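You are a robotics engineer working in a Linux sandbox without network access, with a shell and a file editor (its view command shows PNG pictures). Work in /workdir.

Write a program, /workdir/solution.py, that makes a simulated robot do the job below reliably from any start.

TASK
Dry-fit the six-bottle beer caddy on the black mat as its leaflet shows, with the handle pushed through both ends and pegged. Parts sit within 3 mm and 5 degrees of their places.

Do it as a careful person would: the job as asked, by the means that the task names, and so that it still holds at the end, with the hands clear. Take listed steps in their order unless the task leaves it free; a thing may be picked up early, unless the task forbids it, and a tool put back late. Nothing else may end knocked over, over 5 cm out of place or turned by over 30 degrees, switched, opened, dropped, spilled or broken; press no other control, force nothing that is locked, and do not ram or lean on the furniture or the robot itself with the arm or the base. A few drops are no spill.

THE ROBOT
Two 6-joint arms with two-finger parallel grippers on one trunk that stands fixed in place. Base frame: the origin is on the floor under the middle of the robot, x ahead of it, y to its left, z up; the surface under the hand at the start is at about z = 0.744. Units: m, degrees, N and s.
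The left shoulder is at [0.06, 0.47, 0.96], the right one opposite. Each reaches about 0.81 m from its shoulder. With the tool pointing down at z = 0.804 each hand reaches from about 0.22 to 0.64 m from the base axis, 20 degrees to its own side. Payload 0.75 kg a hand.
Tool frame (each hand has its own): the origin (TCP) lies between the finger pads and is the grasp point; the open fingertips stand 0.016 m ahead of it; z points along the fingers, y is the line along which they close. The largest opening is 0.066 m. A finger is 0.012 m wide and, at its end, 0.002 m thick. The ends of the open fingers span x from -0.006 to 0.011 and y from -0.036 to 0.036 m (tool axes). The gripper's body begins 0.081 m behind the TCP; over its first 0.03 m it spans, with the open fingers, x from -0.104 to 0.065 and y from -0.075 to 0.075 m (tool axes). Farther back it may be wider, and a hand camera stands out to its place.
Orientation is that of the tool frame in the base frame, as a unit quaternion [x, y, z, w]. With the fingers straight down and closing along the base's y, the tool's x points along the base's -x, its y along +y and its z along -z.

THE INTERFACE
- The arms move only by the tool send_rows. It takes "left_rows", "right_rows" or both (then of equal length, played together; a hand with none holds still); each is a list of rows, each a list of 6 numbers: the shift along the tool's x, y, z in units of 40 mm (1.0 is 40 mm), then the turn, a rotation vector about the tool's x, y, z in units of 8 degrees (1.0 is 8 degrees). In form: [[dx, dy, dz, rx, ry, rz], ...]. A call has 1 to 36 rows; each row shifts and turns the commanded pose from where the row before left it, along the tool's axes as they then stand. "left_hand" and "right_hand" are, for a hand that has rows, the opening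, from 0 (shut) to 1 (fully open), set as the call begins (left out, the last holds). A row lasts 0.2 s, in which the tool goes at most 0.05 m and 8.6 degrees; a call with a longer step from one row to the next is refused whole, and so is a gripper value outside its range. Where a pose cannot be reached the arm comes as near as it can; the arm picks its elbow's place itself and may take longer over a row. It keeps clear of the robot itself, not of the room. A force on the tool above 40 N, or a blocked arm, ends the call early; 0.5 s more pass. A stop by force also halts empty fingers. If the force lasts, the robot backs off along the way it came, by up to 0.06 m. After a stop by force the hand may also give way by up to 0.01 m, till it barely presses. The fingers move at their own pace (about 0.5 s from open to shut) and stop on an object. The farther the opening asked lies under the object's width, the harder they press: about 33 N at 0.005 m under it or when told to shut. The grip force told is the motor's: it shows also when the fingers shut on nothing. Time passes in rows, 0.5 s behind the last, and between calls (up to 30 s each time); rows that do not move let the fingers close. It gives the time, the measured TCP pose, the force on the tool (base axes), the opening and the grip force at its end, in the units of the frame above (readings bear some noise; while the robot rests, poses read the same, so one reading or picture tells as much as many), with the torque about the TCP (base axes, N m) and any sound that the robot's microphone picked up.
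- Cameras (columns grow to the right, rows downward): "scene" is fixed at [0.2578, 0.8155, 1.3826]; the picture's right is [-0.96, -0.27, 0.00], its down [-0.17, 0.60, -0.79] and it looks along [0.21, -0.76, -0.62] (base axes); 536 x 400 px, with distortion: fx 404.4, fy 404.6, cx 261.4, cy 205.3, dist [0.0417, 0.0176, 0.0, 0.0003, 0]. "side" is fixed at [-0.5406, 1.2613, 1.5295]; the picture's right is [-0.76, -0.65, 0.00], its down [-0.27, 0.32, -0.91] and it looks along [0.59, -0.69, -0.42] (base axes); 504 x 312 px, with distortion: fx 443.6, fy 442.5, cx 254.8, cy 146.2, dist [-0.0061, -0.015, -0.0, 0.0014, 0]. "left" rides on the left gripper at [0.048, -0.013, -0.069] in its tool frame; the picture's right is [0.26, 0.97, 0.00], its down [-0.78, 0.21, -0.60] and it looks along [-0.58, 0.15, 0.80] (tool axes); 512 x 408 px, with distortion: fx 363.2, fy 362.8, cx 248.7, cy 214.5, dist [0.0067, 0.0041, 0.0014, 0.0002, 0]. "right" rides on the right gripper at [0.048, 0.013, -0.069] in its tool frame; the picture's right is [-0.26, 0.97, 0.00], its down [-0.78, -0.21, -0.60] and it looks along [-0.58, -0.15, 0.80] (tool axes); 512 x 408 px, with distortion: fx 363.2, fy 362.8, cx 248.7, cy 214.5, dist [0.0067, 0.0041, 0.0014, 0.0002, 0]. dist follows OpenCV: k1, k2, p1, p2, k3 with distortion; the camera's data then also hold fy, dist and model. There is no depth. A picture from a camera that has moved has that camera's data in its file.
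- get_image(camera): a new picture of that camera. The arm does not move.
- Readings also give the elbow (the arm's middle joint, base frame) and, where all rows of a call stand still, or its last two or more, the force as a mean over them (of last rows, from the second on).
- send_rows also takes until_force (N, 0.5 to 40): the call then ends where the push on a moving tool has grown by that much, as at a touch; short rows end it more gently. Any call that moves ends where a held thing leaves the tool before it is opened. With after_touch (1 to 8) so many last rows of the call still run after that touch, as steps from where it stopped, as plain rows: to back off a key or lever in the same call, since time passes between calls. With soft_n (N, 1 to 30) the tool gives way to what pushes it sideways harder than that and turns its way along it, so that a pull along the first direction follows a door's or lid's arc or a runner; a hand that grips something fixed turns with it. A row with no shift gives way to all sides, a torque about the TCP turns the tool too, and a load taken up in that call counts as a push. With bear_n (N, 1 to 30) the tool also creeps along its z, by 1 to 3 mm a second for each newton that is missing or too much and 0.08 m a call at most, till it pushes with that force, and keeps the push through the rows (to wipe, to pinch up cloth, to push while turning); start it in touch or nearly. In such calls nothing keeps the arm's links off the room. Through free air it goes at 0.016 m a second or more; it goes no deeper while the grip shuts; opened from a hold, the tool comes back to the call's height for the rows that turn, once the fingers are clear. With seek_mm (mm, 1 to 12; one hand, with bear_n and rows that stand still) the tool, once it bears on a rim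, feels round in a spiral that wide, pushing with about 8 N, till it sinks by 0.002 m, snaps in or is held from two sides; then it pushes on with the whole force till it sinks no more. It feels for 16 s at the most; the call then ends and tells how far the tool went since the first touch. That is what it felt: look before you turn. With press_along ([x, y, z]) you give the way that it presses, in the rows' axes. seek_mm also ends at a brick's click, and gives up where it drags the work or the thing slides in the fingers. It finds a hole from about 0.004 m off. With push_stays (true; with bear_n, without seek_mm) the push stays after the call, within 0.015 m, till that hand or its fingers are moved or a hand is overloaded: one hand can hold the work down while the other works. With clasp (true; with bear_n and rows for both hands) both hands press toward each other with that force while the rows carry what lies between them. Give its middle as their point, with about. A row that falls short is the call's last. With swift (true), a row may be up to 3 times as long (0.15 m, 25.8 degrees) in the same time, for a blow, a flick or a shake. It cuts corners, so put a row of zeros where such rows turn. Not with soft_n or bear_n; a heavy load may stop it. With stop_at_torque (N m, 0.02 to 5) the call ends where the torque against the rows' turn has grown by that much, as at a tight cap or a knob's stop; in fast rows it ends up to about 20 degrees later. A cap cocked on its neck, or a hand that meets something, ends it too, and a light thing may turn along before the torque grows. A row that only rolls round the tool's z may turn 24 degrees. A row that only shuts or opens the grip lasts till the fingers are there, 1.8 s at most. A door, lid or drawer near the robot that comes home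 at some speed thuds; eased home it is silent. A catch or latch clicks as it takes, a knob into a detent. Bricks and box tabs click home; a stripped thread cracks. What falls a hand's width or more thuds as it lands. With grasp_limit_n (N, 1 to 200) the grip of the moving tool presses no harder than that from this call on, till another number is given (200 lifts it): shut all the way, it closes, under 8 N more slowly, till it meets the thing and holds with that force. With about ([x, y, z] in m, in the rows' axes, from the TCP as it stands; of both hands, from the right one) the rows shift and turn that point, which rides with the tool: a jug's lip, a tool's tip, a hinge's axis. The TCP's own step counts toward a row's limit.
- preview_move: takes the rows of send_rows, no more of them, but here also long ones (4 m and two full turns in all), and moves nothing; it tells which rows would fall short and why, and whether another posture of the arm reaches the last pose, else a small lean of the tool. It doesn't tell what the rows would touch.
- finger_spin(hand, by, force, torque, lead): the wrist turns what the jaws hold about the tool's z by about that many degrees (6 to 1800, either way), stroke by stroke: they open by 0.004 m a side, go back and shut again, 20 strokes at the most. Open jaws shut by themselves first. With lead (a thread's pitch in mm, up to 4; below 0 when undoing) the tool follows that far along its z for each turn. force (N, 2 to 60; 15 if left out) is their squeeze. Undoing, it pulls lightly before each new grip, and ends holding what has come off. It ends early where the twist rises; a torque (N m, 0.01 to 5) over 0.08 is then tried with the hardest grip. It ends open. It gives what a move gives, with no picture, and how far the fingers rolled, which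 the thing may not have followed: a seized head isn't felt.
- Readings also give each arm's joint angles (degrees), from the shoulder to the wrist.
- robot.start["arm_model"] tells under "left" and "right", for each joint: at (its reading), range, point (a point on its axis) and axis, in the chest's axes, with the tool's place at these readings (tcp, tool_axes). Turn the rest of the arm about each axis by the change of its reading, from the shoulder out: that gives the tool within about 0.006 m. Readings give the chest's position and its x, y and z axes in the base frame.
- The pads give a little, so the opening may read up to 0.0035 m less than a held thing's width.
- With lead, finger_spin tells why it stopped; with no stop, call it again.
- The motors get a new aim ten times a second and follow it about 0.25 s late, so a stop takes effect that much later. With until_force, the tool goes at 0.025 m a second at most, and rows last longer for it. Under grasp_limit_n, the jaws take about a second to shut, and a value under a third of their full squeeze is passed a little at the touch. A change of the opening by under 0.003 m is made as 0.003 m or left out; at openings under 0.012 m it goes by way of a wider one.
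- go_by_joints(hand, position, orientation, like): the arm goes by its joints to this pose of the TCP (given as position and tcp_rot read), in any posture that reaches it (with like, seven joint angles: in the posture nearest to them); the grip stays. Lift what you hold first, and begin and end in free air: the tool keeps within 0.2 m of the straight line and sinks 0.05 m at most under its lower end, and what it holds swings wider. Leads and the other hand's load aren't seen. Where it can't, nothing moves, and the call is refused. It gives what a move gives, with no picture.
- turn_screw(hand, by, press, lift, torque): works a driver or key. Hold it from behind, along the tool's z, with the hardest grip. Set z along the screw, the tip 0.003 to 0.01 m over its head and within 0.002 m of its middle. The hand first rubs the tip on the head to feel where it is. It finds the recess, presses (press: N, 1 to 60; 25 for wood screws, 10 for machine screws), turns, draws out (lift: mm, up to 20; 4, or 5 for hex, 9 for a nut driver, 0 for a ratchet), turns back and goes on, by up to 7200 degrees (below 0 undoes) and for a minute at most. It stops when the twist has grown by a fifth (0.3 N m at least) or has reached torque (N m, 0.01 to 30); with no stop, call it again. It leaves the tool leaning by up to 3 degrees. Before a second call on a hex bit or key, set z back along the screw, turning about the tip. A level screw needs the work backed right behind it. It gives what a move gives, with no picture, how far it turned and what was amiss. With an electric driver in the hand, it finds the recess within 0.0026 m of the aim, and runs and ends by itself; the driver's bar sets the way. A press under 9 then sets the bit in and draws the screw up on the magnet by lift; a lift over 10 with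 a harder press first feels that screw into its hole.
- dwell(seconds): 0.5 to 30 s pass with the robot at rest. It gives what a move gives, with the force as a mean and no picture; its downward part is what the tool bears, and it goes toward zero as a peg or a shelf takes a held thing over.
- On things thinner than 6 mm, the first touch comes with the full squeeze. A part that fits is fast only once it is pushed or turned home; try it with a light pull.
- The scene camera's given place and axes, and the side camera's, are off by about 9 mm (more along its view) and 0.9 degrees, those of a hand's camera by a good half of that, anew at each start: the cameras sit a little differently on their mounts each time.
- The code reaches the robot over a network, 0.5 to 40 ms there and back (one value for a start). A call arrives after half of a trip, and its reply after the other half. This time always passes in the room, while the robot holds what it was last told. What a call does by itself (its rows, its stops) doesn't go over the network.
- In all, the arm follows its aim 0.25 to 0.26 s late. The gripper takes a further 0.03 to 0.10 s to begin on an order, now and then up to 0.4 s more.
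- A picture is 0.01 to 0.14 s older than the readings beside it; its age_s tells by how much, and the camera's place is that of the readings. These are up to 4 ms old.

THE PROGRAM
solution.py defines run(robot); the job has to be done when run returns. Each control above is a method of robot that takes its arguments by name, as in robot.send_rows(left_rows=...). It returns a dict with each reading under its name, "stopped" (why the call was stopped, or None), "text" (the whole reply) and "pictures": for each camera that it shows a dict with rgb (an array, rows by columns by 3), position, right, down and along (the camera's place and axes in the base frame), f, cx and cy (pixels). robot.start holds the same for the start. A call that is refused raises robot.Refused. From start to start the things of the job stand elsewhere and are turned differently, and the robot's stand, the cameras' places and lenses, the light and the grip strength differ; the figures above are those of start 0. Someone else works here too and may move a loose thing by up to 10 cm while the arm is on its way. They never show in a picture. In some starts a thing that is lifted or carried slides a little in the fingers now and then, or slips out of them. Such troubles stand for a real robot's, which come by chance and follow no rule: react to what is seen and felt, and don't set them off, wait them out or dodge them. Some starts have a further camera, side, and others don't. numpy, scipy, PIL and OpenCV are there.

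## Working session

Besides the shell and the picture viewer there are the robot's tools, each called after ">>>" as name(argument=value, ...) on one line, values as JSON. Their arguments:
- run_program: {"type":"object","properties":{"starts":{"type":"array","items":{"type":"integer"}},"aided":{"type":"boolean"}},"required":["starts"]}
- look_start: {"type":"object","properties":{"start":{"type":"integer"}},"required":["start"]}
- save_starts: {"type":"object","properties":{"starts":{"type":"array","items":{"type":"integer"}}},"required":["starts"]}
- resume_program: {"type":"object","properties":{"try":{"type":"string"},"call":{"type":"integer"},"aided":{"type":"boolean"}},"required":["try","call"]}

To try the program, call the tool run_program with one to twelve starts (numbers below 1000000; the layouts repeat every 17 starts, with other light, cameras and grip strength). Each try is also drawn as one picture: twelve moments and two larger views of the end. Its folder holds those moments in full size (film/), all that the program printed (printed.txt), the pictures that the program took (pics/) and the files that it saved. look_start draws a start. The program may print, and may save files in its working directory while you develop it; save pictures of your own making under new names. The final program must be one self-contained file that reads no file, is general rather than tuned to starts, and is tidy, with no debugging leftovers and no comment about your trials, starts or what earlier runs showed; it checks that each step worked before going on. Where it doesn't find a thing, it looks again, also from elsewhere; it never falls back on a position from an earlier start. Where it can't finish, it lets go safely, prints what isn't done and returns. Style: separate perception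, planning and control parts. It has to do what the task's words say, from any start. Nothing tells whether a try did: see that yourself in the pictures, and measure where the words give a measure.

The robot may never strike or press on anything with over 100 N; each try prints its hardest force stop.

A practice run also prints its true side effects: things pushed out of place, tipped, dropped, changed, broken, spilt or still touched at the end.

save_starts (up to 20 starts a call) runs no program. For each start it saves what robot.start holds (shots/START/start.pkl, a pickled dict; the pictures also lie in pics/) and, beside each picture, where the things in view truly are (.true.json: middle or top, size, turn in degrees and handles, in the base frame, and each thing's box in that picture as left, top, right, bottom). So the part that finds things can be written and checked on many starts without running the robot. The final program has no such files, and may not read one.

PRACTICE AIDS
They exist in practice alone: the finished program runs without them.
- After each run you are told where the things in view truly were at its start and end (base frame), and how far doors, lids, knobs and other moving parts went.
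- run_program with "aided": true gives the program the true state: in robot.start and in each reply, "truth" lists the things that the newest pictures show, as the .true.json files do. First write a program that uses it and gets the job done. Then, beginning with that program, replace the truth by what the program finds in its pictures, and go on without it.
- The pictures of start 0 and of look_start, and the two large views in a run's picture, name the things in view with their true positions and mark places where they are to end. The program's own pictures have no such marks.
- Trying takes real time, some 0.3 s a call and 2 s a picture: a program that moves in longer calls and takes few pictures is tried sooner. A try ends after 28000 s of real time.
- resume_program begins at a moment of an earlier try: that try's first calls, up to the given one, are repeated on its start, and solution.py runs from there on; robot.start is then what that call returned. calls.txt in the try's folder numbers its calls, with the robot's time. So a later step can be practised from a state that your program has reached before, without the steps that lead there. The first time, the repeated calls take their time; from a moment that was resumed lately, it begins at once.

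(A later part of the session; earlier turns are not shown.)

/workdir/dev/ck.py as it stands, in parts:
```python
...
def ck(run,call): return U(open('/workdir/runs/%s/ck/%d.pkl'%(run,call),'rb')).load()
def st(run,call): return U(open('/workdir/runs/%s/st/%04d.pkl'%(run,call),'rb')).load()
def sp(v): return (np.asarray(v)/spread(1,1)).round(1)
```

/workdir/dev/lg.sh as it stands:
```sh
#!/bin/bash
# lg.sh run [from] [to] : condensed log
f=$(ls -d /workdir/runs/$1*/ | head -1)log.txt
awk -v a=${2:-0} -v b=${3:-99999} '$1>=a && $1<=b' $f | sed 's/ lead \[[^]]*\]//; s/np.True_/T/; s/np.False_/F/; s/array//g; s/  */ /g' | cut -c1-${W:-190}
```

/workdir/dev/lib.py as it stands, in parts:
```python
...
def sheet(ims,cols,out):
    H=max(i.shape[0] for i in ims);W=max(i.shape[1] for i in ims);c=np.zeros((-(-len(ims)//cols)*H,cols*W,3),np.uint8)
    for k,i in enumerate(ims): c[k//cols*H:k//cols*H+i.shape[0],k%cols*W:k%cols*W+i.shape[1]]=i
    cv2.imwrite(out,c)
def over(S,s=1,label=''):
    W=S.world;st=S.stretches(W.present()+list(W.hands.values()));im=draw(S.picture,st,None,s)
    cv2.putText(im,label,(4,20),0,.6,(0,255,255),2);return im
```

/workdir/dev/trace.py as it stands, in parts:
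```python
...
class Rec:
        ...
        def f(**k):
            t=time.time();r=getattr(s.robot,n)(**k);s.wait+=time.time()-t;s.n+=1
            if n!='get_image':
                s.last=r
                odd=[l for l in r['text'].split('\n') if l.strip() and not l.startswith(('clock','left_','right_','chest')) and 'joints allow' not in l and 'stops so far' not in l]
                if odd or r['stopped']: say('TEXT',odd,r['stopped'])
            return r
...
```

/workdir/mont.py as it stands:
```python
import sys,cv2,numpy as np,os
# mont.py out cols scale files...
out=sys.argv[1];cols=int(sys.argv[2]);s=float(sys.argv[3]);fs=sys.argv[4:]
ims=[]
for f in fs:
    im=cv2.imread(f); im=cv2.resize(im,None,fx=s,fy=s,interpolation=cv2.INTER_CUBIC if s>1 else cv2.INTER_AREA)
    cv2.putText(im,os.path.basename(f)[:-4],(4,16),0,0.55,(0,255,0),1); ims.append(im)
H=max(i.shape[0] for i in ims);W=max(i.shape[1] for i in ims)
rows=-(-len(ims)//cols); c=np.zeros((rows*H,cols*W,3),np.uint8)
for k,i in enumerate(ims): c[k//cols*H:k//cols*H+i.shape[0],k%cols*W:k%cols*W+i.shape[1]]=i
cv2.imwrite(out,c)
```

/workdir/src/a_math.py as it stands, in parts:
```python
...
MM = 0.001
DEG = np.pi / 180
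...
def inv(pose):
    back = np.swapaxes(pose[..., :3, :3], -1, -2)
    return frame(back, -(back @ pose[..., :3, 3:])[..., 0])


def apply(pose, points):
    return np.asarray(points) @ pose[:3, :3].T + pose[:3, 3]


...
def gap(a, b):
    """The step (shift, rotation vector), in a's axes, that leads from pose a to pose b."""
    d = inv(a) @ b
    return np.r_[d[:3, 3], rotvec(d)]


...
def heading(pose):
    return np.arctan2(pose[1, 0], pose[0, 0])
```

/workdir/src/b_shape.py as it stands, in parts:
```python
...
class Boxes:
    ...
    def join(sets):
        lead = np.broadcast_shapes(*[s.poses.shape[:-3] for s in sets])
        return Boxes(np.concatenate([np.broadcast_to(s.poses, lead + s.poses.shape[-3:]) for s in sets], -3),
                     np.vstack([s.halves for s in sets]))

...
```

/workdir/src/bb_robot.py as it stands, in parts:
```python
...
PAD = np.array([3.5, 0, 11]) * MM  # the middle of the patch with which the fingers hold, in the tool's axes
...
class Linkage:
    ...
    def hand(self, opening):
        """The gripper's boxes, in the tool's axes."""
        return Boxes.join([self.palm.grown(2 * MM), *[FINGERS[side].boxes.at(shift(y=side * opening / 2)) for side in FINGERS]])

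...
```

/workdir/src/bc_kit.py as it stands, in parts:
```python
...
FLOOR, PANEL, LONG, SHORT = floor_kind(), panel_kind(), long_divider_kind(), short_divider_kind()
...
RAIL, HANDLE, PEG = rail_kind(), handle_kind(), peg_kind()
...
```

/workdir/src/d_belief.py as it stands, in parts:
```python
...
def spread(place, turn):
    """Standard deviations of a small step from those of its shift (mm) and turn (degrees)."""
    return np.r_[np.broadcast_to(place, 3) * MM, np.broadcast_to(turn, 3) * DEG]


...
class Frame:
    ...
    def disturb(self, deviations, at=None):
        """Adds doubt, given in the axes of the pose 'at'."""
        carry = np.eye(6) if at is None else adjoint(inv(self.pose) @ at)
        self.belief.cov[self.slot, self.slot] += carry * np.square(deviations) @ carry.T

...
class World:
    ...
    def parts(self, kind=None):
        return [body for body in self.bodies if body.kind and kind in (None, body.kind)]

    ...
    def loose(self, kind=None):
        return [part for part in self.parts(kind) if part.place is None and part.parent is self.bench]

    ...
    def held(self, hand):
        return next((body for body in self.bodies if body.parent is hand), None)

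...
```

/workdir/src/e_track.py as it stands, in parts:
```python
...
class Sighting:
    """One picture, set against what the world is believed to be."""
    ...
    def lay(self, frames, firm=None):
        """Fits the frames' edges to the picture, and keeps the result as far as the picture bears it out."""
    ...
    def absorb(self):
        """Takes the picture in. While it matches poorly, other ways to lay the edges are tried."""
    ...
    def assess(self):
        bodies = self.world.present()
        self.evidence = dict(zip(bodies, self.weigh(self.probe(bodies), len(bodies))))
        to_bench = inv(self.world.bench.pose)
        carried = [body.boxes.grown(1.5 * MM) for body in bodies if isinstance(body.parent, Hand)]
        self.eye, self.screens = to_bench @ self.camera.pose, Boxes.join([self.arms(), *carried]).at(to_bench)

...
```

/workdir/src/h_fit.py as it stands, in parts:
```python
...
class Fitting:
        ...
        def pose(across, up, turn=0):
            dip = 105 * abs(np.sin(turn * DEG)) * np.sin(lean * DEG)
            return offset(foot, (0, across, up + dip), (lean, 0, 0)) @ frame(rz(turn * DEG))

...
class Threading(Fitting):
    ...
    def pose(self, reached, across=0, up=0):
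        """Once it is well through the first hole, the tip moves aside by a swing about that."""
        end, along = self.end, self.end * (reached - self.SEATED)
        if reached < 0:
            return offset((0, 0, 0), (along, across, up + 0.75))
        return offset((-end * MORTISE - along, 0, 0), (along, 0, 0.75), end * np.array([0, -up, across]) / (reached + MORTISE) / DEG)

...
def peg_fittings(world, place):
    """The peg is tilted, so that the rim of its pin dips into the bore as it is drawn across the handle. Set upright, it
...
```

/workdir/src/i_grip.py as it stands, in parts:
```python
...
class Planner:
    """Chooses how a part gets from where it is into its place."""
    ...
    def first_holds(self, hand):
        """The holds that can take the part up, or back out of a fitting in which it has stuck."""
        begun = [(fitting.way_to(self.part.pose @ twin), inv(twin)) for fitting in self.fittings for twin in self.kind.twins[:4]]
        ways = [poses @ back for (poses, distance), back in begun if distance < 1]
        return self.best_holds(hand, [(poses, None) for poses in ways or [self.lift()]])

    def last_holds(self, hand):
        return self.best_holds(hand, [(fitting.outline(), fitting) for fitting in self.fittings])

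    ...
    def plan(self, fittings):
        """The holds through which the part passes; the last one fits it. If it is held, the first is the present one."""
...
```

```bash
cd /workdir && W=230 dev/lg.sh 029_start102 184 242 | cut -c1-230 | grep -v "best ->\|travel ->"
```

```text
 184 302 look -> left floor0 1204/0.56 end_panel0 249/0.55 end_panel1 1411/0.40 long_divider0 1114/0.56 top_rail0 909/0.73 top_rail1 212/0.68
 184 302 fit -> (([-0.6, 0.3, 0.4, -2.3, 0.2, -0. ]), 'floor', ([-0.2, 0.1, -0.2, -0.2, -0. , -4.2]))
 184 302 adopt -> ('long_divider0', T, ([-0.6, 0.3, 0.4, -2.3, 0.2, -0. ]))
 184 302 CHECKPOINT 5 short divider 184
 184 302 plan -> [('right', 0.0)]
 184 302 take short_divider0 right c[-40. 0. 61.] tilt 60 head 0 q[ 49. 32. 121. -113. 45. 151.] cost 0.0
 186 305 look -> right floor0 92/0.62 end_panel0 981/0.44 short_divider0 431/0.65 short_divider1 624/0.67
 187 306 glide -> right err [ 0.1 -1.7 -2.4] 0.6 F [-7. -5. 5.] w 34.1
 188 307 look -> right floor0 249/0.69 end_panel0 209/0.32 short_divider0 689/0.37 short_divider1 252/0.70
 189 307 glide -> right err [-0.6 -0.1 0.1] 0.2 F [-7. -5. 5.] w 34.1
 189 307 settle [-0.2 0.1 0.5 -0.1 0.2 -0.1]
 189 307 settle -> [-0.2 0.1 0.5 -0.1 0.2 -0.1]
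 190 307 take -> [-0.2 0. -0.3 0. -0.1 0. ]
 191 308 glide -> right err [ 0.2 -1.7 0.1] 0.5 F [ 6. 8. -10.] w 4.9
 191 308 plan -> [('right', 1.2)]
 191 308 fit short_divider0 fitting 0.0 right c[-40. 0. 61.] tilt 60 head -4 q[ 59. 52. 72. -76. 53. 112.] cost 1.2
 193 312 line_up 
 195 316 look -> left floor0 742/0.54 end_panel0 984/0.60 end_panel1 2014/0.59 long_divider0 383/0.53 short_divider0 729/0.64 short_divider1 184/0.61 | inhand [ 0.4 0. -1.2 0.1 -0.4 0.4]
 196 317 glide -> right err [-0.7 0.7 -0.6] 0.3 F [0. 3. 5.] w 4.9
 197 317 look -> left floor0 734/0.52 end_panel0 777/0.61 end_panel1 1993/0.59 long_divider0 277/0.53 short_divider0 753/0.63 | inhand [ 0.5 0.1 -1.2 0.2 -0.3 0.5]
 197 317 settle [ 0.5 -0.2 0.8 0.1 -0. -0.3]
 197 317 settle -> [ 0.5 -0.2 0.8 0.1 -0. -0.3]
 197 317 line_up -> doubt 0.73
 197 317 stroke 
 198 318 glide -> right err [ 0. 0.2 -2.6] 0.1 F [ 1. -1. 4.] w 4.9
 199 319 look -> left floor0 725/0.54 end_panel0 600/0.62 end_panel1 1989/0.60 long_divider0 238/0.57 short_divider0 684/0.66 | inhand [ 0.4 0.1 -1.5 0.3 -0.2 0.4]
 199 319 remainder -> -2.9 of 4.0 astray 0.5 off [ 0.4 -0.3 -2.9 -0. -0.1 -0.2]
 199 319 stroke -> True
 199 319 line_up 
 200 322 look -> left floor0 725/0.52 end_panel0 600/0.64 end_panel1 1990/0.60 long_divider0 238/0.56 short_divider0 684/0.59 | inhand [ 0.3 0.1 -1.5 0.3 -0.2 0.4]
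 201 323 glide -> right err [0.8 0. 0.4] 0.4 F [-0. 2. 3.] w 4.9
 202 324 look -> left floor0 640/0.53 end_panel0 516/0.57 end_panel1 1961/0.60 long_divider0 229/0.60 short_divider0 624/0.68 | inhand [ 0.3 0.1 -1.6 0.2 -0.2 0.3]
 202 324 settle [-1.1 0.1 -1. -0.1 0.3 0.4]
 202 324 settle -> [-1.1 0.1 -1. -0.1 0.3 0.4]
 202 324 line_up -> doubt 0.84
 202 324 stroke 
 203 325 glide -> right err [3.1 0.1 5.8] 0.6 F [ -6. -11. 6.] w 4.9
 204 326 look -> left floor0 624/0.54 end_panel0 481/0.56 end_panel1 1956/0.59 long_divider0 211/0.04! short_divider0 572/0.68 | inhand [ 0.2 0.1 -1.6 -0. 0.5 0.4]
 204 326 remainder -> 6.6 of 4.0 astray 3.5 off [ 4.4 0.1 6.6 0.1 -1.3 -0.4]
 204 326 stroke -> False
 205 327 glide -> right err [-2.9 -0.3 -6.1] 0.8 F [ 6. 7. -7.] w 4.9
 205 327 line_up 
 206 329 look -> left floor0 625/0.55 end_panel0 526/0.58 end_panel1 1950/0.59 long_divider0 243/0.03! short_divider0 651/0.64 | inhand [ 0.2 0.1 -1.6 0. 0.8 0.4]
 207 330 glide -> right err [ 0.5 -0.3 -0.5] 0.2 F [ -8. -15. 4.] w 4.9
 208 331 look -> left floor0 630/0.55 end_panel0 516/0.55 end_panel1 1953/0.59 long_divider0 246/0.08! short_divider0 622/0.70 | inhand [ 0.2 0.1 -1.7 0.1 0.9 0.4]
 208 331 settle [-0.7 0.1 0.4 0. 0.3 0.1]
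 208 331 settle -> [-0.7 0.1 0.4 0. 0.3 0.1]
 208 331 line_up -> doubt 0.75
 208 331 stroke 
 209 333 glide -> right err [2.5 0.5 6.4] 0.4 F [ -8. -14. 8.] w 4.9
 210 334 look -> left floor0 630/0.54 end_panel0 503/0.56 end_panel1 1944/0.58 long_divider0 218/0.01! short_divider0 575/0.70 | inhand [ 0. 0.1 -1.7 -0.2 1.3 0.6]
 210 334 remainder -> 6.9 of 4.0 astray 2.6 off [ 3.2 0.2 7. -0.3 -0.9 -0.1]
 210 334 stroke -> False
 211 334 glide -> right err [-3.4 -0.3 -3.8] 0.4 F [11. 18. -7.] w 4.9
 211 334 line_up 
 212 337 look -> left floor0 642/0.55 end_panel0 516/0.60 end_panel1 1946/0.60 long_divider0 239/0.03! short_divider0 667/0.65 | inhand [ 0.1 0.1 -1.6 -0.1 1.3 0.6]
 213 338 glide -> right err [-0.4 0.1 0.4] 0.1 F [-10. -15. 3.] w 4.9
 214 339 look -> left floor0 631/0.56 end_panel0 517/0.58 end_panel1 1947/0.59 long_divider0 250/-0.02! short_divider0 630/0.68 | inhand [ 0.1 0.1 -1.7 -0.1 1.4 0.6]
 214 339 settle [ 0.3 0.1 -0.2 0.1 -0.1 0. ]
 214 339 settle -> [ 0.3 0.1 -0.2 0.1 -0.1 0. ]
 214 339 line_up -> doubt 0.73
 214 339 stroke 
 215 340 glide -> right err [2.8 0.6 5.8] 0.3 F [ -8. -15. 6.] w 4.9
 216 341 look -> left floor0 632/0.54 end_panel0 493/0.55 end_panel1 1942/0.59 long_divider0 212/0.05! short_divider0 565/0.70 | inhand [-0.2 0.1 -1.5 -0.2 1.9 0.5]
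 216 341 remainder -> 6.1 of 4.0 astray 2.8 off [ 3.4 0.3 6.1 0. -0.8 -0.2]
 216 341 stroke -> False
 217 342 glide -> right err [-0.5 -0.9 -3.1] 0.5 F [ 8. 10. -8.] w 4.9
 217 342 line_up 
 218 344 look -> left floor0 644/0.53 end_panel0 540/0.59 end_panel1 1940/0.60 long_divider0 251/0.00! short_divider0 641/0.68 | inhand [-0.1 0.1 -1.6 -0.2 2. 0.4]
 219 345 glide -> right err [-0.3 -0.2 -0.8] 0.4 F [ -9. -14. 3.] w 4.9
 219 345 settle [ 0.5 0.4 1.1 0.2 -0.3 0. ]
 219 345 settle -> [ 0.5 0.4 1.1 0.2 -0.3 0. ]
 219 345 line_up -> doubt 0.89
 219 345 stroke 
 220 346 glide -> right err [2.2 0.4 5.7] 0.5 F [ -5. -10. 6.] w 4.9
 221 347 look -> left floor0 621/0.54 end_panel0 516/0.56 end_panel1 1934/0.61 long_divider0 212/-0.01! short_divider0 580/0.72 | inhand [-0.1 0.2 -1.6 -0.2 2.4 0.5]
 221 347 remainder -> 6.4 of 4.0 astray 2.7 off [ 3.3 0.4 6.5 0.1 -0.9 -0.1]
 221 347 stroke -> False
 222 348 glide -> right err [-2.1 -0.4 -6. ] 0.7 F [ 6. 8. -9.] w 4.9
 222 348 back_out 
 223 349 glide -> right err [-0.4 -0.6 -2. ] 0.4 F [ 1. 1. -9.] w 4.9
 223 349 fit TROUBLE the short divider does not go in
 223 349 recover 
 224 350 look -> right end_panel0 496/0.59 short_divider0 765/0.49 | inhand [ 1.2 0.1 -1.3 0. 3.6 -0.4]
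 224 350 plan -> [('right', 1.2)]
 224 350 fit short_divider0 fitting 0.0 right c[-42. 0. 61.] tilt 56 head -4 q[ 58. 52. 70. -70. 52. 107.] cost 1.2
 226 350 line_up 
 227 353 look -> left floor0 706/0.55 end_panel0 987/0.64 end_panel1 1935/0.61 long_divider0 387/0.04! short_divider0 749/0.63 short_divider1 185/0.69 | inhand [ 1.4 0.1 -2.3 0. 2.8 -0.3]
 228 354 glide -> right err [ 2. -1.6 1.1] 0.3 F [2. 2. 5.] w 4.9
 229 354 look -> left floor0 706/0.56 end_panel0 841/0.62 end_panel1 1932/0.57 long_divider0 286/0.01! short_divider0 755/0.66 | inhand [ 1.5 0.1 -2.4 0. 2.6 -0.2]
 230 355 look -> right end_panel0 505/0.56 long_divider0 289/-0.01! short_divider0 758/0.51 | inhand [ 1.3 0.1 -1.9 0.1 2.7 -0.3]
 230 355 settle [-2.2 1.8 -0.9 0.1 0.1 -0.3]
 232 356 settle -> [ 0.7 0.7 1.5 0.1 0. -0.3]
 233 357 look -> left floor0 706/0.56 end_panel0 815/0.64 end_panel1 1931/0.59 long_divider0 286/0.03! short_divider0 751/0.67 | inhand [ 1.2 0.1 -1.9 0. 2.7 -0.2]
 233 357 settle [ 0.4 0.9 1.2 0.2 0. -0.4]
 233 357 settle -> [ 0.4 0.9 1.2 0.2 0. -0.4]
 233 357 line_up -> doubt 1.59
 233 357 stroke 
 234 358 glide -> right err [ 0.8 0.3 -2.7] 0.2 F [-5. -8. 3.] w 4.9
 235 359 look -> left floor0 706/0.56 end_panel0 629/0.64 end_panel1 1932/0.61 long_divider0 240/0.04! short_divider0 688/0.66 | inhand [ 1.1 0.1 -1.9 -0.1 2.7 -0.2]
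 235 359 remainder -> -3.0 of 4.0 astray 0.9 off [ 0.9 -0.4 -3. -0.3 -0.1 -0.2]
 235 359 stroke -> True
 235 359 line_up 
 236 361 look -> left floor0 706/0.56 end_panel0 618/0.64 end_panel1 1932/0.61 long_divider0 240/0.06! short_divider0 688/0.65 | inhand [ 1. 0.1 -1.9 -0.1 2.7 -0.1]
 237 362 glide -> right err [ 1.3 -0. -0.5] 0.1 F [0. 2. 4.] w 4.9
 238 363 look -> left floor0 620/0.56 end_panel0 530/0.58 end_panel1 1923/0.60 long_divider0 236/0.06! short_divider0 616/0.67 | inhand [ 1. 0.1 -1.9 -0.1 2.8 -0.1]
 238 363 settle [-1.3 -0.1 0.3 0.1 0.1 0.1]
 239 363 settle -> [ 0.1 0.3 2.2 0.3 -0. 0. ]
 240 364 look -> left floor0 620/0.54 end_panel0 540/0.57 end_panel1 1923/0.60 long_divider0 258/0.06! short_divider0 611/0.68 | inhand [ 1. 0.1 -1.9 -0.1 2.8 -0.1]
 240 364 settle [-0.1 0.4 2.1 0.3 -0. -0. ]
 240 364 settle -> [-0.1 0.4 2.1 0.3 -0. -0. ]
 240 364 line_up -> doubt 0.66
 240 364 stroke 
 241 366 glide -> right err [1.2 0.5 5.6] 0.7 F [ -9. -13. 6.] w 4.9
 242 367 look -> left floor0 621/0.55 end_panel0 505/0.56 end_panel1 1924/0.60 long_divider0 219/-0.02! short_divider0 584/0.66 | inhand [ 1. 0.1 -1.8 0.1 3. -0.2]
 242 367 remainder -> 6.4 of 4.0 astray 1.4 off [ 1.8 0.9 6.4 0.5 -0.8 -0. ]
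 242 367 stroke -> False
```

```bash
cd /workdir && python3 mont.py v/a.png 2 0.7 runs/029_start102/ov/0199_left.jpg runs/029_start102/ov/0202_left.jpg runs/029_start102/ov/0204_left.jpg runs/029_start102/ov/0227_left.jpg
```

```text
(no output)
```

View /workdir/v/a.png

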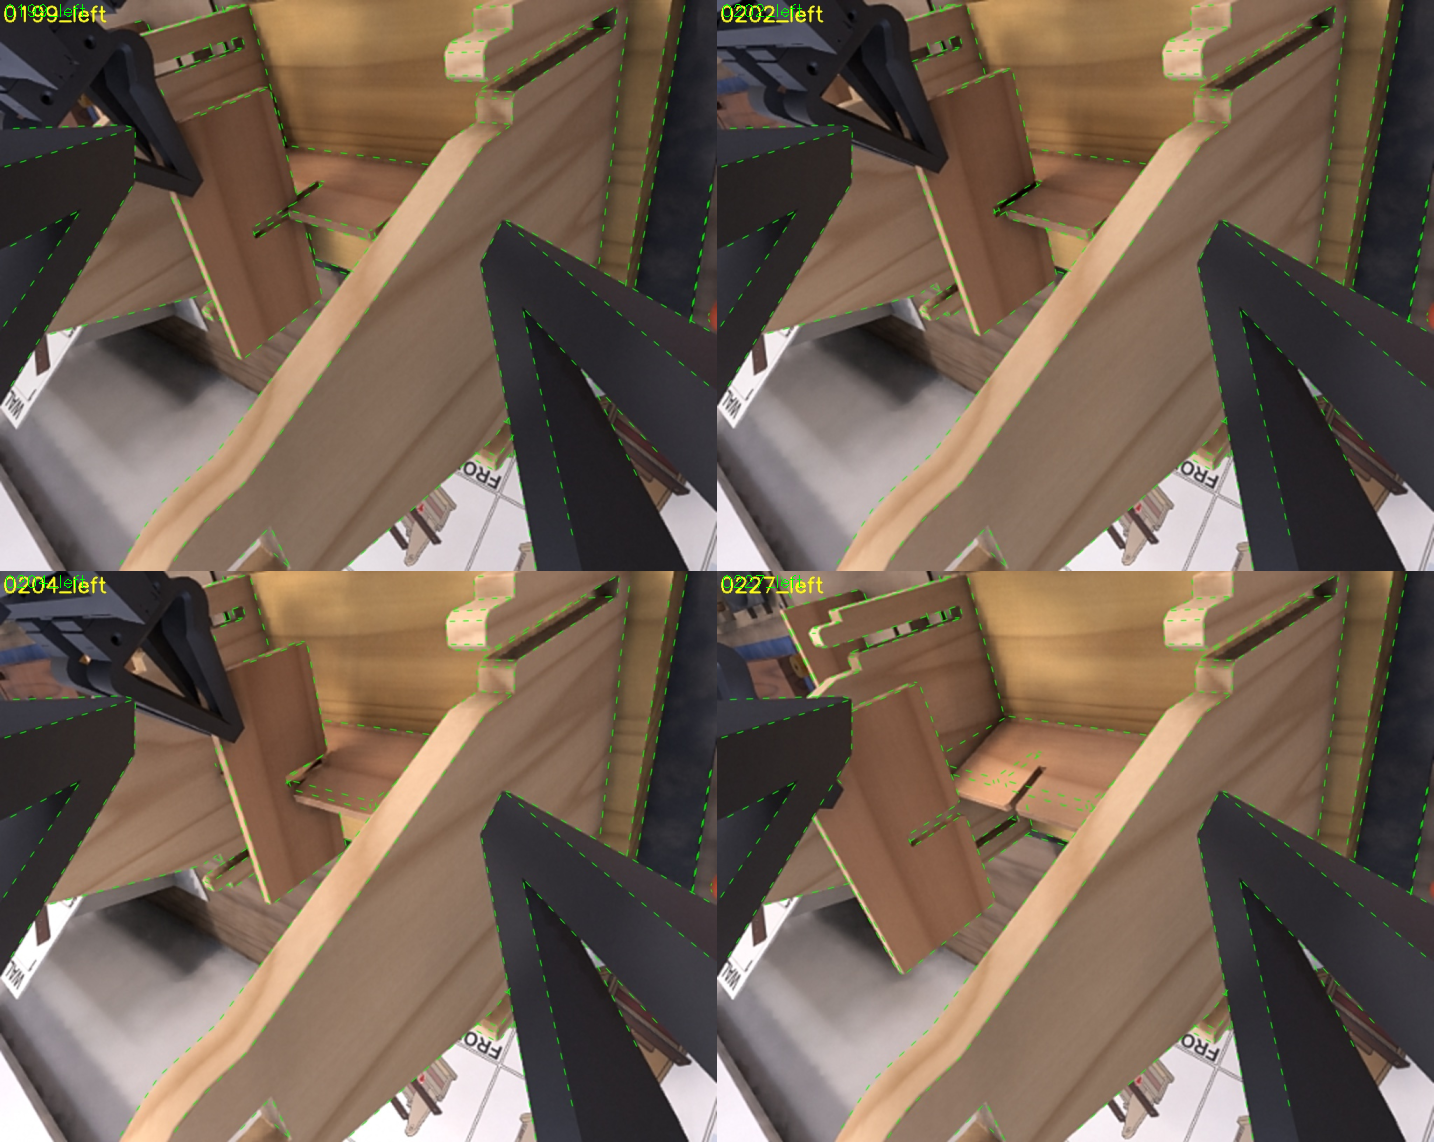

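```bash
cd /workdir && cat dev/ck.py && cat > dev/t_long.py <<'EOF'
exec(open('/workdir/dev/ck.py').read())
run=sys.argv[1];ims=[]
for call in map(int,sys.argv[2:]):
    W,name,pic,recent=st(run,call);S=Sighting(W,name,pic);S.absorb();L=W.parts(LONG)[0]
    a=sp(gap(L.place,L.value));e=S.evidence[L]
    L.disturb(spread((1,0.7,1),(8,0.5,0.5)));ok=S.lay([L]);S.assess();f=S.evidence[L]
    H=[W.held(h) for h in W.hands.values() if W.held(h)]
    print(call,name,a,'%.2f'%e.support[0],'->',ok,sp(gap(L.place,L.value)),'%.2f'%f.support[0],[sp(gap(W.floor.pose@SHORT.places[0],h.pose)) for h in H])
    ims.append(over(S,2,str(call))[100:500,200:750])
sheet(ims,3,'v/a.png')
EOF
python3 dev/t_long.py 029_start102 184 195 199 202 204 206 208 210 227
```

```text
exec(open('/workdir/dev/lib.py').read())
class U(pickle.Unpickler):
    def persistent_load(s,k):
        if isinstance(k,dict): return Picture(dict(k,rgb=cv2.imdecode(np.frombuffer(k['rgb'],np.uint8),1)))
        return None if k=='rec' else eval(k,globals())
    def find_class(s,m,n):
        if n.split('.')[0] in globals() and not m.startswith(('numpy','scipy')): return eval(n,globals())
        return super().find_class(m,n)
def ck(run,call): return U(open('/workdir/runs/%s/ck/%d.pkl'%(run,call),'rb')).load()
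def st(run,call): return U(open('/workdir/runs/%s/st/%04d.pkl'%(run,call),'rb')).load()
def sp(v): return (np.asarray(v)/spread(1,1)).round(1)
184 left [-0.6  0.3  0.4 -2.3  0.2 -0. ] 0.56 -> True [-0.7 -0.4  0.4 -2.8  0.2  0.1] 0.55 []
195 left [-0.4  0.8  0.  -2.9  0.2 -0.1] 0.53 -> True [-0.6  1.   0.  -2.6  0.1 -0.2] 0.55 [array([  3.9,  -0.9, 104.1,  -0.5,   0. ,   0.1])]
199 left [-0.5  1.  -0.  -2.7  0.1 -0.2] 0.57 -> True [-0.3  1.2  0.  -2.5 -0.  -0.1] 0.56 [array([ 4.8,  0. , 59. , -0. , -0.1, -0.2])]
202 left [-0.5  1.1 -0.1 -2.7  0.1 -0.2] 0.60 -> True [-0.4  1.1 -0.  -2.8 -0.2 -0.1] 0.57 [array([ 1.3, -0. , 40. ,  0.1, -0.3, -0.4])]
204 left [-0.5  1.1 -0.1 -2.7  0.1 -0.2] 0.04 -> True [-0.4  1.1  0.6 -9.  -0.5 -0.3] 0.51 [array([ 4.4,  0.1, 33.6,  0.1, -1.3, -0.4])]
206 left [-0.5  1.1 -0.1 -2.7  0.1 -0.2] 0.03 -> True [ -0.4   0.6  -0.2 -12.1   0.2  -0.4] 0.55 [array([-3. , -1. , 36.8, -0.4,  0.3,  0.1])]
208 left [-0.5  1.1 -0.1 -2.7  0.1 -0.2] 0.08 -> True [ -0.5   1.   -0.1 -11.9   0.1  -0.2] 0.55 [array([ 0.9, -0.1, 38.6, -0. , -0.3, -0.1])]
210 left [-0.5  1.1 -0.1 -2.6  0.1 -0.2] 0.01 -> True [ -0.8   1.1  -0.5 -16.2   0.   -0.1] 0.55 [array([ 3.2,  0.2, 34. , -0.3, -0.9, -0.1])]
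227 left [-0.5  1.1 -0.1 -2.6  0.  -0.2] 0.04 -> True [  0.6   0.2  -0.3 -19.1  -0.1  -0.1] 0.56 [array([ 4.4, -0. , 99.5, -0.2,  1. , -0.1])]
```

```bash
cd /workdir && W=250 dev/lg.sh 029_start113 349 384 | grep -v "best ->\|travel ->" | sed 's/look -> \([a-z]*\) .*red_slat1 \([^ ]*\).*| inhand/look \1 \2 inhand/' | cut -c1-200; python3 mont.py v/a.png 2 0.7 runs/029_start113/ov/0358_*.jpg runs/029_start113/ov/0360_left.jpg runs/029_start113/ov/0376_left.jpg runs/029_start113/ov/0385_right.jpg
```

```text
 349 420 glide -> left err [-0. 0.4 0.9] 0.5 F [-0. -1. -8.] w 40.0
 349 420 plan -> [('right', 8.9)]
 349 420 fit red_slat1 fitting 2.7 right c[-123. 0. 9.] tilt 74 head 86 q[ 4. 58. 60. 79. 76. -116.] cost 8.9
 350 423 line_up 
 353 426 look left 596/0.68 inhand [-1. -0. 3.6 -0.1 -0.4 0.3]
 354 427 glide -> right err [ 2. -0.1 1.2] 0.5 F [-17. -1. 2.] w 4.8
 355 428 look left 602/0.68 inhand [-1. -0. 3.7 -0.3 -0.6 0.1]
 356 429 look right 531/0.58 inhand [-1.2 0. 3.4 -0.2 -0.6 0.3]
 356 429 settle [ 1.2 -2.5 -1.4 -0.3 0.2 0.2]
 357 430 settle -> [-0.1 -0.3 -1. -0.5 0.1 -0.2]
 358 431 look left 575/0.65 inhand [-1.2 -0. 3.6 -0.3 -0.6 0.3]
 358 431 settle [-0.6 -0.6 -0.6 -0.6 0.2 -0.1]
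 358 431 settle -> [-0.6 -0.6 -0.6 -0.6 0.2 -0.1]
 358 431 line_up -> doubt 0.55
 358 431 stroke 
 359 434 glide -> right err [-1.2 3.1 5.5] 0.7 F [ 6. -1. 6.] w 4.8
 360 435 look left 384/0.66 inhand [-1.2 -0. 4. -0.3 -0.4 0.3]
 360 435 remainder -> 8.8 of 4.0 astray 3.3 off [-1.9 -2.1 7.4 0.2 0.7 0.3]
 360 435 stroke -> False
 361 436 glide -> right err [-1. -0.2 -4.5] 0.5 F [20. 2. -8.] w 4.8
 361 436 line_up 
 362 438 look left 578/0.69 inhand [-1.4 -0.1 4.3 -0.4 -0.2 0.2]
 363 438 glide -> right err [ 0.4 -0.2 1.9] 0.2 F [-17. -1. 3.] w 4.8
 364 440 look left 579/0.69 inhand [-1.4 -0.1 4.3 -0.4 -0.2 0.1]
 364 440 settle [-0.2 -1.1 -1.3 0.1 0.1 0.2]
 367 441 settle -> [ 0.3 -0. -0.3 -0.1 0.2 0. ]
 368 442 look left 584/0.66 inhand [-1.4 -0.1 4.3 -0.5 -0.3 0.1]
 368 442 settle [ 0.1 0. 0.1 -0.1 0.3 0. ]
 368 442 settle -> [ 0.1 0. 0.1 -0.1 0.3 0. ]
 368 442 line_up -> doubt 0.77
 368 442 stroke 
 369 445 glide -> right err [-1.5 4.6 5. ] 1.0 F [-9. -2. 8.] w 4.8
 370 446 look left 423/0.61 inhand [-1.2 -0.1 4.5 -0.7 0. 0.1]
 370 446 remainder -> 10.0 of 4.0 astray 6.1 off [-4.5 -3. 8. 0.3 1.1 0.4]
 370 446 stroke -> False
 371 447 glide -> right err [-1.3 0.2 -7. ] 0.9 F [19. 1. -8.] w 4.8
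 371 447 line_up 
 372 449 look left 550/0.67 inhand [-1.2 -0.1 4.7 -0.7 -0. -0. ]
 373 450 glide -> right err [-0.3 -0.2 2.2] 0.3 F [ 1. 0. -8.] w 4.8
 374 451 look left 583/0.64 inhand [-1.1 -0.2 4.8 -0.8 -0.1 -0. ]
 374 451 settle [-0.4 0.3 -2.1 -0.4 0.1 -0.1]
 374 451 settle -> [-0.4 0.3 -2.1 -0.4 0.1 -0.1]
 374 451 line_up -> doubt 0.91
 374 451 stroke 
 375 454 glide -> right err [-1.6 5.3 5.8] 1.3 F [-2. -0. 7.] w 4.8
 376 455 look left 429/0.59 inhand [-1. -0.2 4.8 -0.9 -0. 0.1]
 376 455 remainder -> 11.3 of 4.0 astray 7.6 off [-5.8 -3.8 8.9 0.4 1.3 0.6]
 376 455 stroke -> False
 377 457 glide -> right err [-2.4 0.4 -6.3] 0.9 F [ 6. 0. -7.] w 4.8
 377 457 line_up 
 378 459 look left 529/0.65 inhand [-0.9 -0.2 5.1 -0.9 -0.1 -0. ]
 379 460 glide -> right err [-0.7 -0.1 -0.3] 0.1 F [-17. -1. 4.] w 4.8
 380 461 look left 555/0.72 inhand [-0.9 -0.2 5.2 -1. -0.2 -0. ]
 380 461 settle [-0.7 0.5 1.1 -0.1 0.2 0. ]
 380 461 settle -> [-0.7 0.5 1.1 -0.1 0.2 0. ]
 380 461 line_up -> doubt 0.92
 380 461 stroke 
 381 463 glide -> right err [-1.2 5.6 6.2] 1.3 F [-10. -1. 10.] w 4.8
 382 465 look left 470/0.63 inhand [-0.7 -0.2 5. -0.7 -0.4 -0.2]
 382 465 remainder -> 10.5 of 4.0 astray 7.1 off [-5.9 -2.6 8.8 0.4 0.9 0.6]
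 382 465 stroke -> False
 383 466 glide -> right err [-1.8 1. -5.6] 0.6 F [ 7. 1. -6.] w 4.8
 383 466 back_out 
 384 467 glide -> right err [-0.7 -0.2 -6.5] 0.7 F [ 5. 0. -8.] w 4.8
 384 467 fit TROUBLE the red slat does not go in
 384 467 recover 
```

View /workdir/v/a.png

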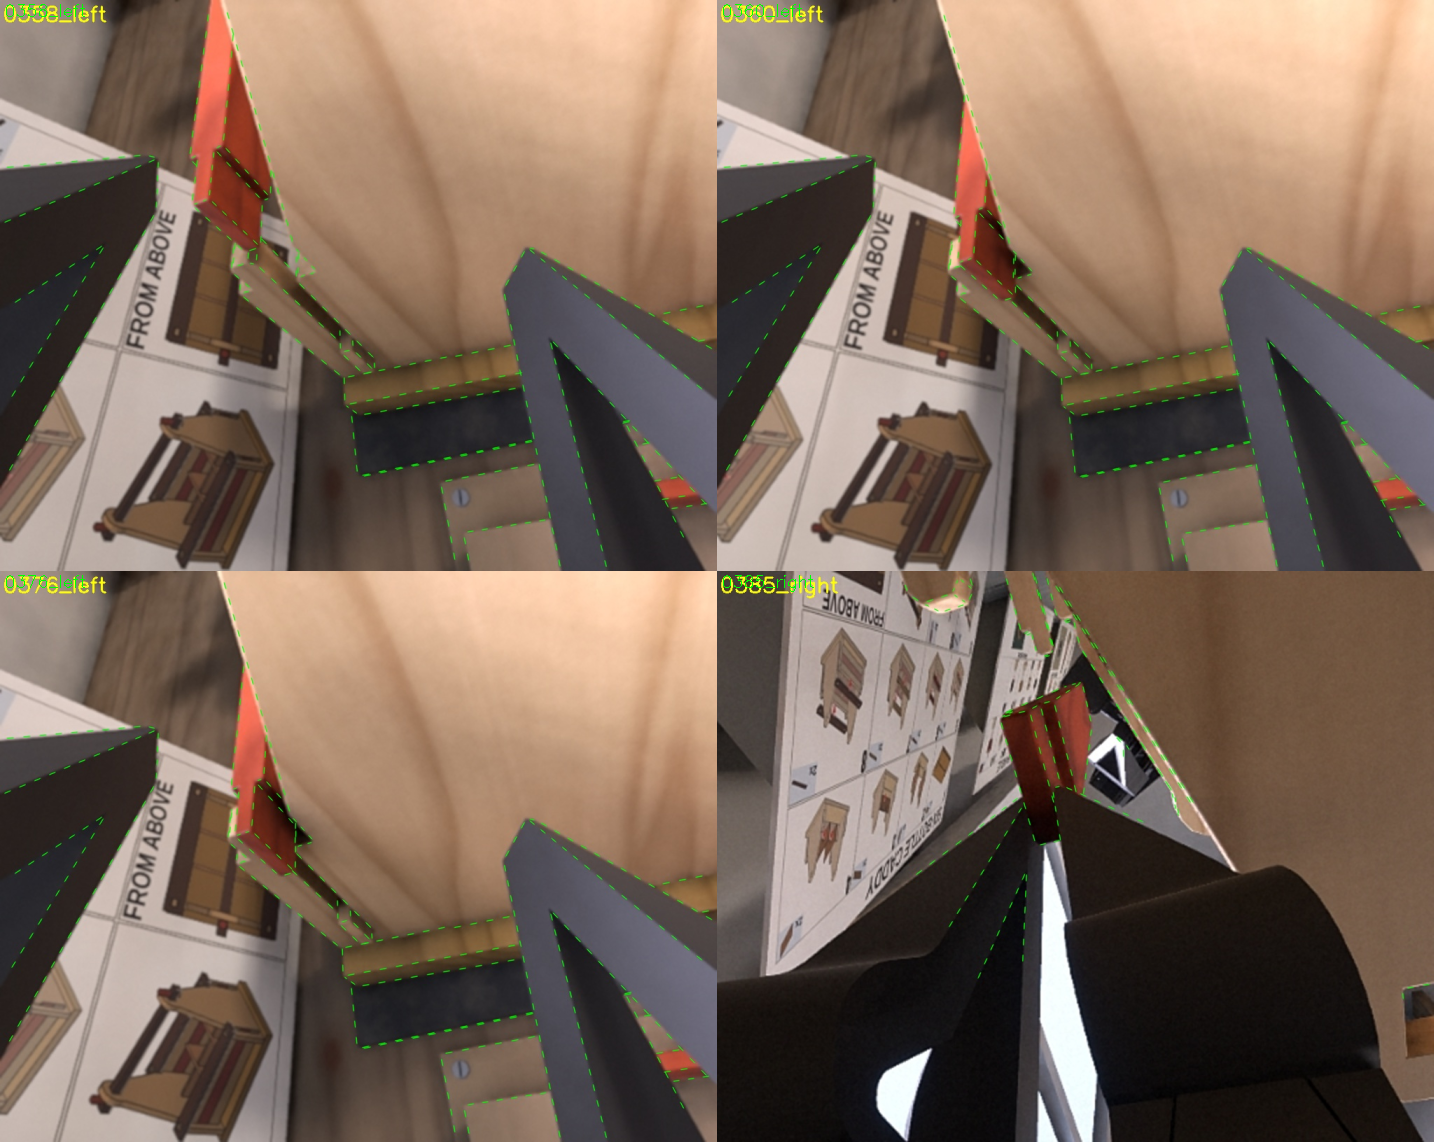

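```bash
cd /workdir && cat > dev/t_mat.py <<'EOF'
exec(open('/workdir/dev/ck.py').read())
for run in sys.argv[1:]:
    calls=sorted(int(f.split('/')[-1][:-4]) for f in glob.glob('runs/%s/ck/*.pkl'%run))
    for c in (calls[1],calls[2],calls[-1]):
        W=ck(run,c)[0].world
        print(run,c,'bench',(W.bench.pose[:3,3]/MM).round(1),'%.1f'%(heading(W.bench.pose)/DEG),'mat',sp(gap(np.eye(4),W.mat.value))[[0,1,5]],'floor on bench',(W.floor.value[:3,3]/MM).round(1),'racks',[sp(gap(np.eye(4),b.value))[:2].tolist() for b in W.bodies[:3]])
EOF
python3 dev/t_mat.py 029_start102 029_start111 029_start113 029_start115 024_start52 024_start44
cat > dev/t_att.py <<'EOF'
import sys,re,collections
# attempts (line_ups) and calls per step
for run in sys.argv[1:]:
    out=[];n=0;last=None;f=0
    for l in open('/workdir/runs/%s/log.txt'%run):
        w=l.split()
        if len(w)>2 and w[2]=='CHECKPOINT':
            if last: out.append('%s:%d(%d)'%(last[0],f,int(w[0])-last[1]))
            last=(w[4][:5],int(w[0]));f=0
        if 'stroke -> False' in l: f+=1
    out.append('%s:%d(%d)'%(last[0],f,int(w[0])-last[1]))
    print(run,' '.join(out))
EOF
python3 dev/t_att.py 024_start52 024_start44 029_start102 029_start111 029_start113 029_start115
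```

```text
029_start102 23 bench [553.5  -0.3 739.9] 0.3 mat [-4.9  0.4  0.1] floor on bench [ 0.6  0.2 20. ] racks [[0.5, 0.3], [0.6, 0.5], [-0.3, -0.0]]
029_start102 75 bench [551.5  -1.9 739. ] 0.0 mat [-3.9  0.3  0.3] floor on bench [-5.   0.3 19. ] racks [[0.5, 0.3], [0.6, 0.5], [-0.4, 0.1]]
029_start102 184 bench [551.6  -2.6 737.7] -0.0 mat [-3.8  0.2  0.2] floor on bench [-3.7  0.3 19.9] racks [[0.4, 0.3], [0.5, 0.4], [-0.4, -0.0]]
029_start111 13 bench [557.2 -10.3 740.6] -0.6 mat [-3.1 -1.   0.3] floor on bench [ 0.1 -0.2 19.8] racks [[0.1, -0.2], [0.8, -0.2], [-0.2, -0.2]]
029_start111 113 bench [553.7 -13.6 739.2] -0.9 mat [-2.5 -0.3  0.2] floor on bench [-3.8 -0.8 19. ] racks [[0.3, 0.1], [0.5, -0.3], [-0.6, -0.3]]
029_start111 293 bench [553.9 -12.5 739.2] -1.0 mat [-2.5 -0.4  0.3] floor on bench [-3.6 -0.4 19.9] racks [[0.1, 0.1], [0.3, -0.4], [-0.4, -0.5]]
029_start113 14 bench [ 555.8 -104.4  737.1] -0.2 mat [ 0.6 -0.   0.2] floor on bench [-0.3 -0.3 20.4] racks [[-0.1, -0.0], [-0.1, -0.5], [-0.2, -0.5]]
029_start113 64 bench [ 555.2 -104.4  737. ] -0.2 mat [ 0.4 -0.1  0.1] floor on bench [ 0.6 -0.7 21.3] racks [[0.1, 0.0], [-0.0, -0.5], [-0.3, -0.4]]
029_start113 823 bench [ 553.7 -103.6  734.1] -0.1 mat [0.7 0.2 0.1] floor on bench [ 0.  -0.6 20.6] racks [[0.3, 0.2], [0.1, -0.2], [-0.7, -0.4]]
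029_start115 15 bench [553.2  -3.8 740.3] -0.5 mat [ 1.1 -0.2  0. ] floor on bench [-4.8 -1.7 20.1] racks [[0.3, 0.2], [0.3, 0.1], [-0.0, -0.3]]
029_start115 49 bench [551.7  -4.9 741.3] -0.8 mat [ 1. -0.  0.] floor on bench [ 1.1 -1.2 20.6] racks [[0.5, 0.1], [0.1, 0.1], [-0.2, -0.1]]
029_start115 818 bench [553.4  -5.4 740.2] -0.9 mat [ 0.7  0.3 -0. ] floor on bench [ 1.4 -0.6 20.8] racks [[0.3, 0.2], [0.0, -0.2], [-0.7, -0.4]]
024_start52 14 bench [555.7  -6.5 738.6] -0.3 mat [0.8 0.4 0.1] floor on bench [ 0.2  0.  20.4] racks [[0.4, 0.6], [0.1, -0.0], [-0.3, -0.8]]
024_start52 78 bench [556.3  -4.2 740.6] -0.1 mat [1.2 0.1 0.1] floor on bench [ 0.6 -0.4 20.2] racks [[0.6, 0.4], [0.3, -0.1], [-0.5, -0.2]]
024_start52 860 bench [555.   -4.  737.8] -0.1 mat [0.8 0.5 0.1] floor on bench [ 0.6 -0.2 20.5] racks [[0.5, 0.3], [0.2, 0.0], [-0.5, -0.2]]
024_start44 16 bench [556.8  -3.2 742. ] -0.6 mat [0.2 0.3 0.1] floor on bench [-0.2 -0.4 19.8] racks [[-0.6, 0.0], [-0.3, -0.2], [0.5, -0.1]]
024_start44 50 bench [557.8  -4.6 742.4] -0.7 mat [ 0.5  0.1 -0. ] floor on bench [-0.5 -0.5 19.6] racks [[-0.3, 0.2], [-0.2, -0.1], [0.4, -0.3]]
024_start44 957 bench [556.9  -7.3 746.1] -0.9 mat [ 0.8  0.2 -0.1] floor on bench [-1.4 -0.  20. ] racks [[0.2, 0.2], [0.2, -0.0], [-0.3, -0.4]]
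024_start52 surve:0(14) set_f:0(64) end:1(36) end:0(42) long:0(28) short:0(26) short:0(38) pale:4(70) pale:0(23) red:2(54) red:0(22) pale:0(55) pale:2(93) top:1(64) top:2(54) handl:1(81) peg:0(31) peg:2(65) inspe:0(8)
024_start44 surve:0(16) set_f:0(34) end:0(26) end:2(50) long:0(36) short:1(34) short:0(28) pale:0(31) pale:0(27) red:1(49) red:0(28) pale:4(96) pale:0(83) top:1(48) top:1(43) handl:10(272) peg:1(56) peg:12(238)
029_start102 surve:0(23) set_f:0(52) end:2(46) end:0(36) long:0(27) short:33(586)
029_start111 surve:0(13) set_f:0(100) end:0(24) end:2(57) long:0(32) short:0(67) short:0(5)
029_start113 surve:0(14) set_f:0(50) end:0(35) end:2(67) long:0(34) short:0(29) short:0(28) pale:0(36) pale:0(35) red:15(186) red:0(39) pale:3(68) pale:0(53) top:0(39) top:0(31) handl:0(79) peg:0(3)
029_start115 surve:0(15) set_f:0(34) end:2(59) end:0(37) long:0(40) short:1(40) short:0(38) pale:4(86) pale:0(22) red:2(76) red:0(25) pale:1(39) pale:0(21) top:1(43) top:0(46) handl:0(97) peg:0(40) peg:1(60) inspe:0(6)
```

```bash
cd /workdir && cat > dev/t_peg.py <<'EOF'
exec(open('/workdir/dev/ck.py').read())
import time
run,call=sys.argv[1],int(sys.argv[2]);W=ck(run,call)[0].world
for k,place in enumerate(PEG.places):
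  for part in W.loose(PEG):
    P=Planner(W,part);P.fittings=peg_fittings(W,place);b=inv(W.bench.pose)@part.pose
    print('place',k,'peg at',(b[:3,3]/MM).round(0),'z',b[:3,2].round(2))
    for h in W.hands.values():
        f,l=P.first_holds(h),P.last_holds(h)
        print('  ',h.name,'firsts',len(f),'%.1f'%min([x.cost for x in f.values()],default=np.inf),sorted({int(round(apply(x.grip,PAD)[2]/MM)) for x in f.values()}),'lasts',len(l),'%.1f'%min([x.cost for x in l.values()],default=np.inf),sorted({int(round(apply(x.grip,PAD)[2]/MM)) for x in l.values()}))
    t=time.time()
    try: print('  plan',[(h.hand.name,round(h.cost,1),int(round(apply(h.grip,PAD)[2]/MM))) for h in P.plan(P.fittings)],'%.1fs'%(time.time()-t))
    except NoWay as e: print('  NoWay')
EOF
python3 dev/t_peg.py 029_start113 823; cat src/g_space.py | head -75; grep -n "FINGER\|def hand\|palm" src/bb_robot.py
```

```text
place 0 peg at [ 47. 303.  31.] z [ 0.03 -0.    1.  ]
   left firsts 100 0.0 [7, 13, 19] lasts 0 inf []
   right firsts 0 inf [] lasts 216 3.5 [7, 13, 19]
  NoWay
place 0 peg at [-74. 185.  11.] z [-0.02  1.    0.02]
   left firsts 0 inf [] lasts 0 inf []
   right firsts 0 inf [] lasts 216 3.5 [7, 13, 19]
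  NoWay
place 1 peg at [ 47. 303.  31.] z [ 0.03 -0.    1.  ]
   left firsts 100 0.0 [7, 13, 19] lasts 130 4.7 [7, 13, 19]
   right firsts 0 inf [] lasts 40 5.2 [13, 19]
  plan [('left', np.float64(0.1), 19)] 1.1s
place 1 peg at [-74. 185.  11.] z [-0.02  1.    0.02]
   left firsts 0 inf [] lasts 130 4.7 [7, 13, 19]
   right firsts 0 inf [] lasts 40 5.2 [13, 19]
  NoWay


# ---------------------------------------------------------------- planning: free space and ways through it

class Trouble(Exception):
    """A step did not work out."""


class NoWay(Trouble):
    """No plan was found, and nothing has moved."""


class Space:
    """What one arm, with what it carries, has to keep clear of."""

    SWEEP = np.array([0.65, 0.65, 0.5, 0.22, 0.3, 0.16])  # about how far each joint moves the hand, m per radian
    SAFE = 25 * MM

    def __init__(self, world, hand, opening=None, load=None, ignored=(), others=None):
        """load: (part, its pose in the tool's axes); others: boxes in the place of the other arm."""
        self.linkage = hand.linkage
        self.gripper = hand.linkage.hand(hand.opening if opening is None else opening)
        self.load = load and load[0].shape.boxes.at(load[1])
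        self.sweep = self.SWEEP + (norm(self.load.poses[:, :3, 3]) + norm(self.load.halves)).max() * 0.6 if load else self.SWEEP
        ignored = [*ignored, load and load[0]]
        things = [body.boxes.grown(world.slack(body)) for body in world.present() if body not in ignored]
        bench = Boxes.join([TABLE, SURROUNDINGS.grown(5 * MM), *[STRAYS] * world.searching]).at(world.bench.pose)
        self.obstacles = Boxes.join([TRUNK, bench, *things, *([self.arm_of(world.other(hand))] if others is None else others)])

    @staticmethod
    def arm_of(hand, q=None, opening=None, margin=8 * MM):
        q = hand.q if q is None else q
        gripper = hand.linkage.hand(hand.opening if opening is None else opening)
        return Boxes.join([hand.linkage.links(q).grown(margin), gripper.at(hand.linkage.tool(q)).grown(margin)])

    def clearance(self, q, enough=SAFE):
        """The least gap that the arm and its load keep; -1 beyond the joints' limits."""
        upper, fore, wrist, tool = self.linkage.frames(q)
        upper, fore, wrist = (boxes.at(pose) for boxes, pose in zip(Linkage.LINKS, (upper, fore, wrist)))
        carried = Boxes.join([self.gripper, self.load] if self.load else [self.gripper]).at(tool)
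        out = np.minimum(Boxes.join([fore, wrist, carried]).clearance(self.obstacles, enough), carried.clearance(upper, enough))
        if self.load:
            out = np.minimum(out, self.load.at(tool).clearance(fore, enough))
        return np.where(self.linkage.leeway(q) < 0, -1, out)

    def reach(self, tools, enough=SAFE):
        """For rows of tool poses that follow each other: the joint angles, and the least clearance of each row."""
        q = self.linkage.joints(tools)
        good = np.all(self.linkage.leeway(q) > 0, -1) & np.all(np.abs(np.diff(q, axis=-2)) < 40 * DEG, (-1, -2))
        clear = np.full(good.shape, -1.0)
        if good.any():
            clear[good] = self.clearance(q[good], enough).min(-1)
        return q, clear

    def length(self, a, b):
        return norm((b - a) * self.sweep)

    def route(self, start, goal, patience=1500):
        """Corners of a free way in joint space. Near its ends the way may be as narrow as they are."""
        ends = np.array([start, goal])
        floors = np.minimum(self.clearance(ends), self.SAFE)
        if floors[1] < 0:
            raise NoWay("the goal is not free")
        floors = floors - 0.3 * np.abs(floors) - 0.2 * MM
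        rng = np.random.default_rng(0)

        def free_part(a, b):
            """The last free point on the line from a to b."""
            line = np.linspace(a, b, int(self.length(a, b) / 0.012) + 2)[1:]
            needed = np.minimum((floors + 0.12 * self.length(line[:, None], ends)).min(1), self.SAFE)
            for first in range(0, len(line), 24):
                blocked = np.flatnonzero(self.clearance(line[first:first + 24]) < needed[first:first + 24])
                if len(blocked):
                    return line[first + blocked[0] - 3] if first + blocked[0] >= 3 else a
            return b
8:FINGER_ROOTS = {side: Boxes.spanning((-30, 28, *sorted([side * 4, side * 27]), -72, -36)) for side in (1, -1)}
30:                  boxes=Boxes.join([Boxes.spanning(*slices), FINGER_ROOTS[side]]))
37:FINGERS = {side: finger_shape(side) for side in (1, -1)}
53:        self.palm = Boxes.spanning((-30, 30, -75, 75, -102, -72), (-27, 27, -36, 36, -160, -102),
104:    def hand(self, opening):
106:        return Boxes.join([self.palm.grown(2 * MM), *[FINGERS[side].boxes.at(shift(y=side * opening / 2)) for side in FINGERS]])
```

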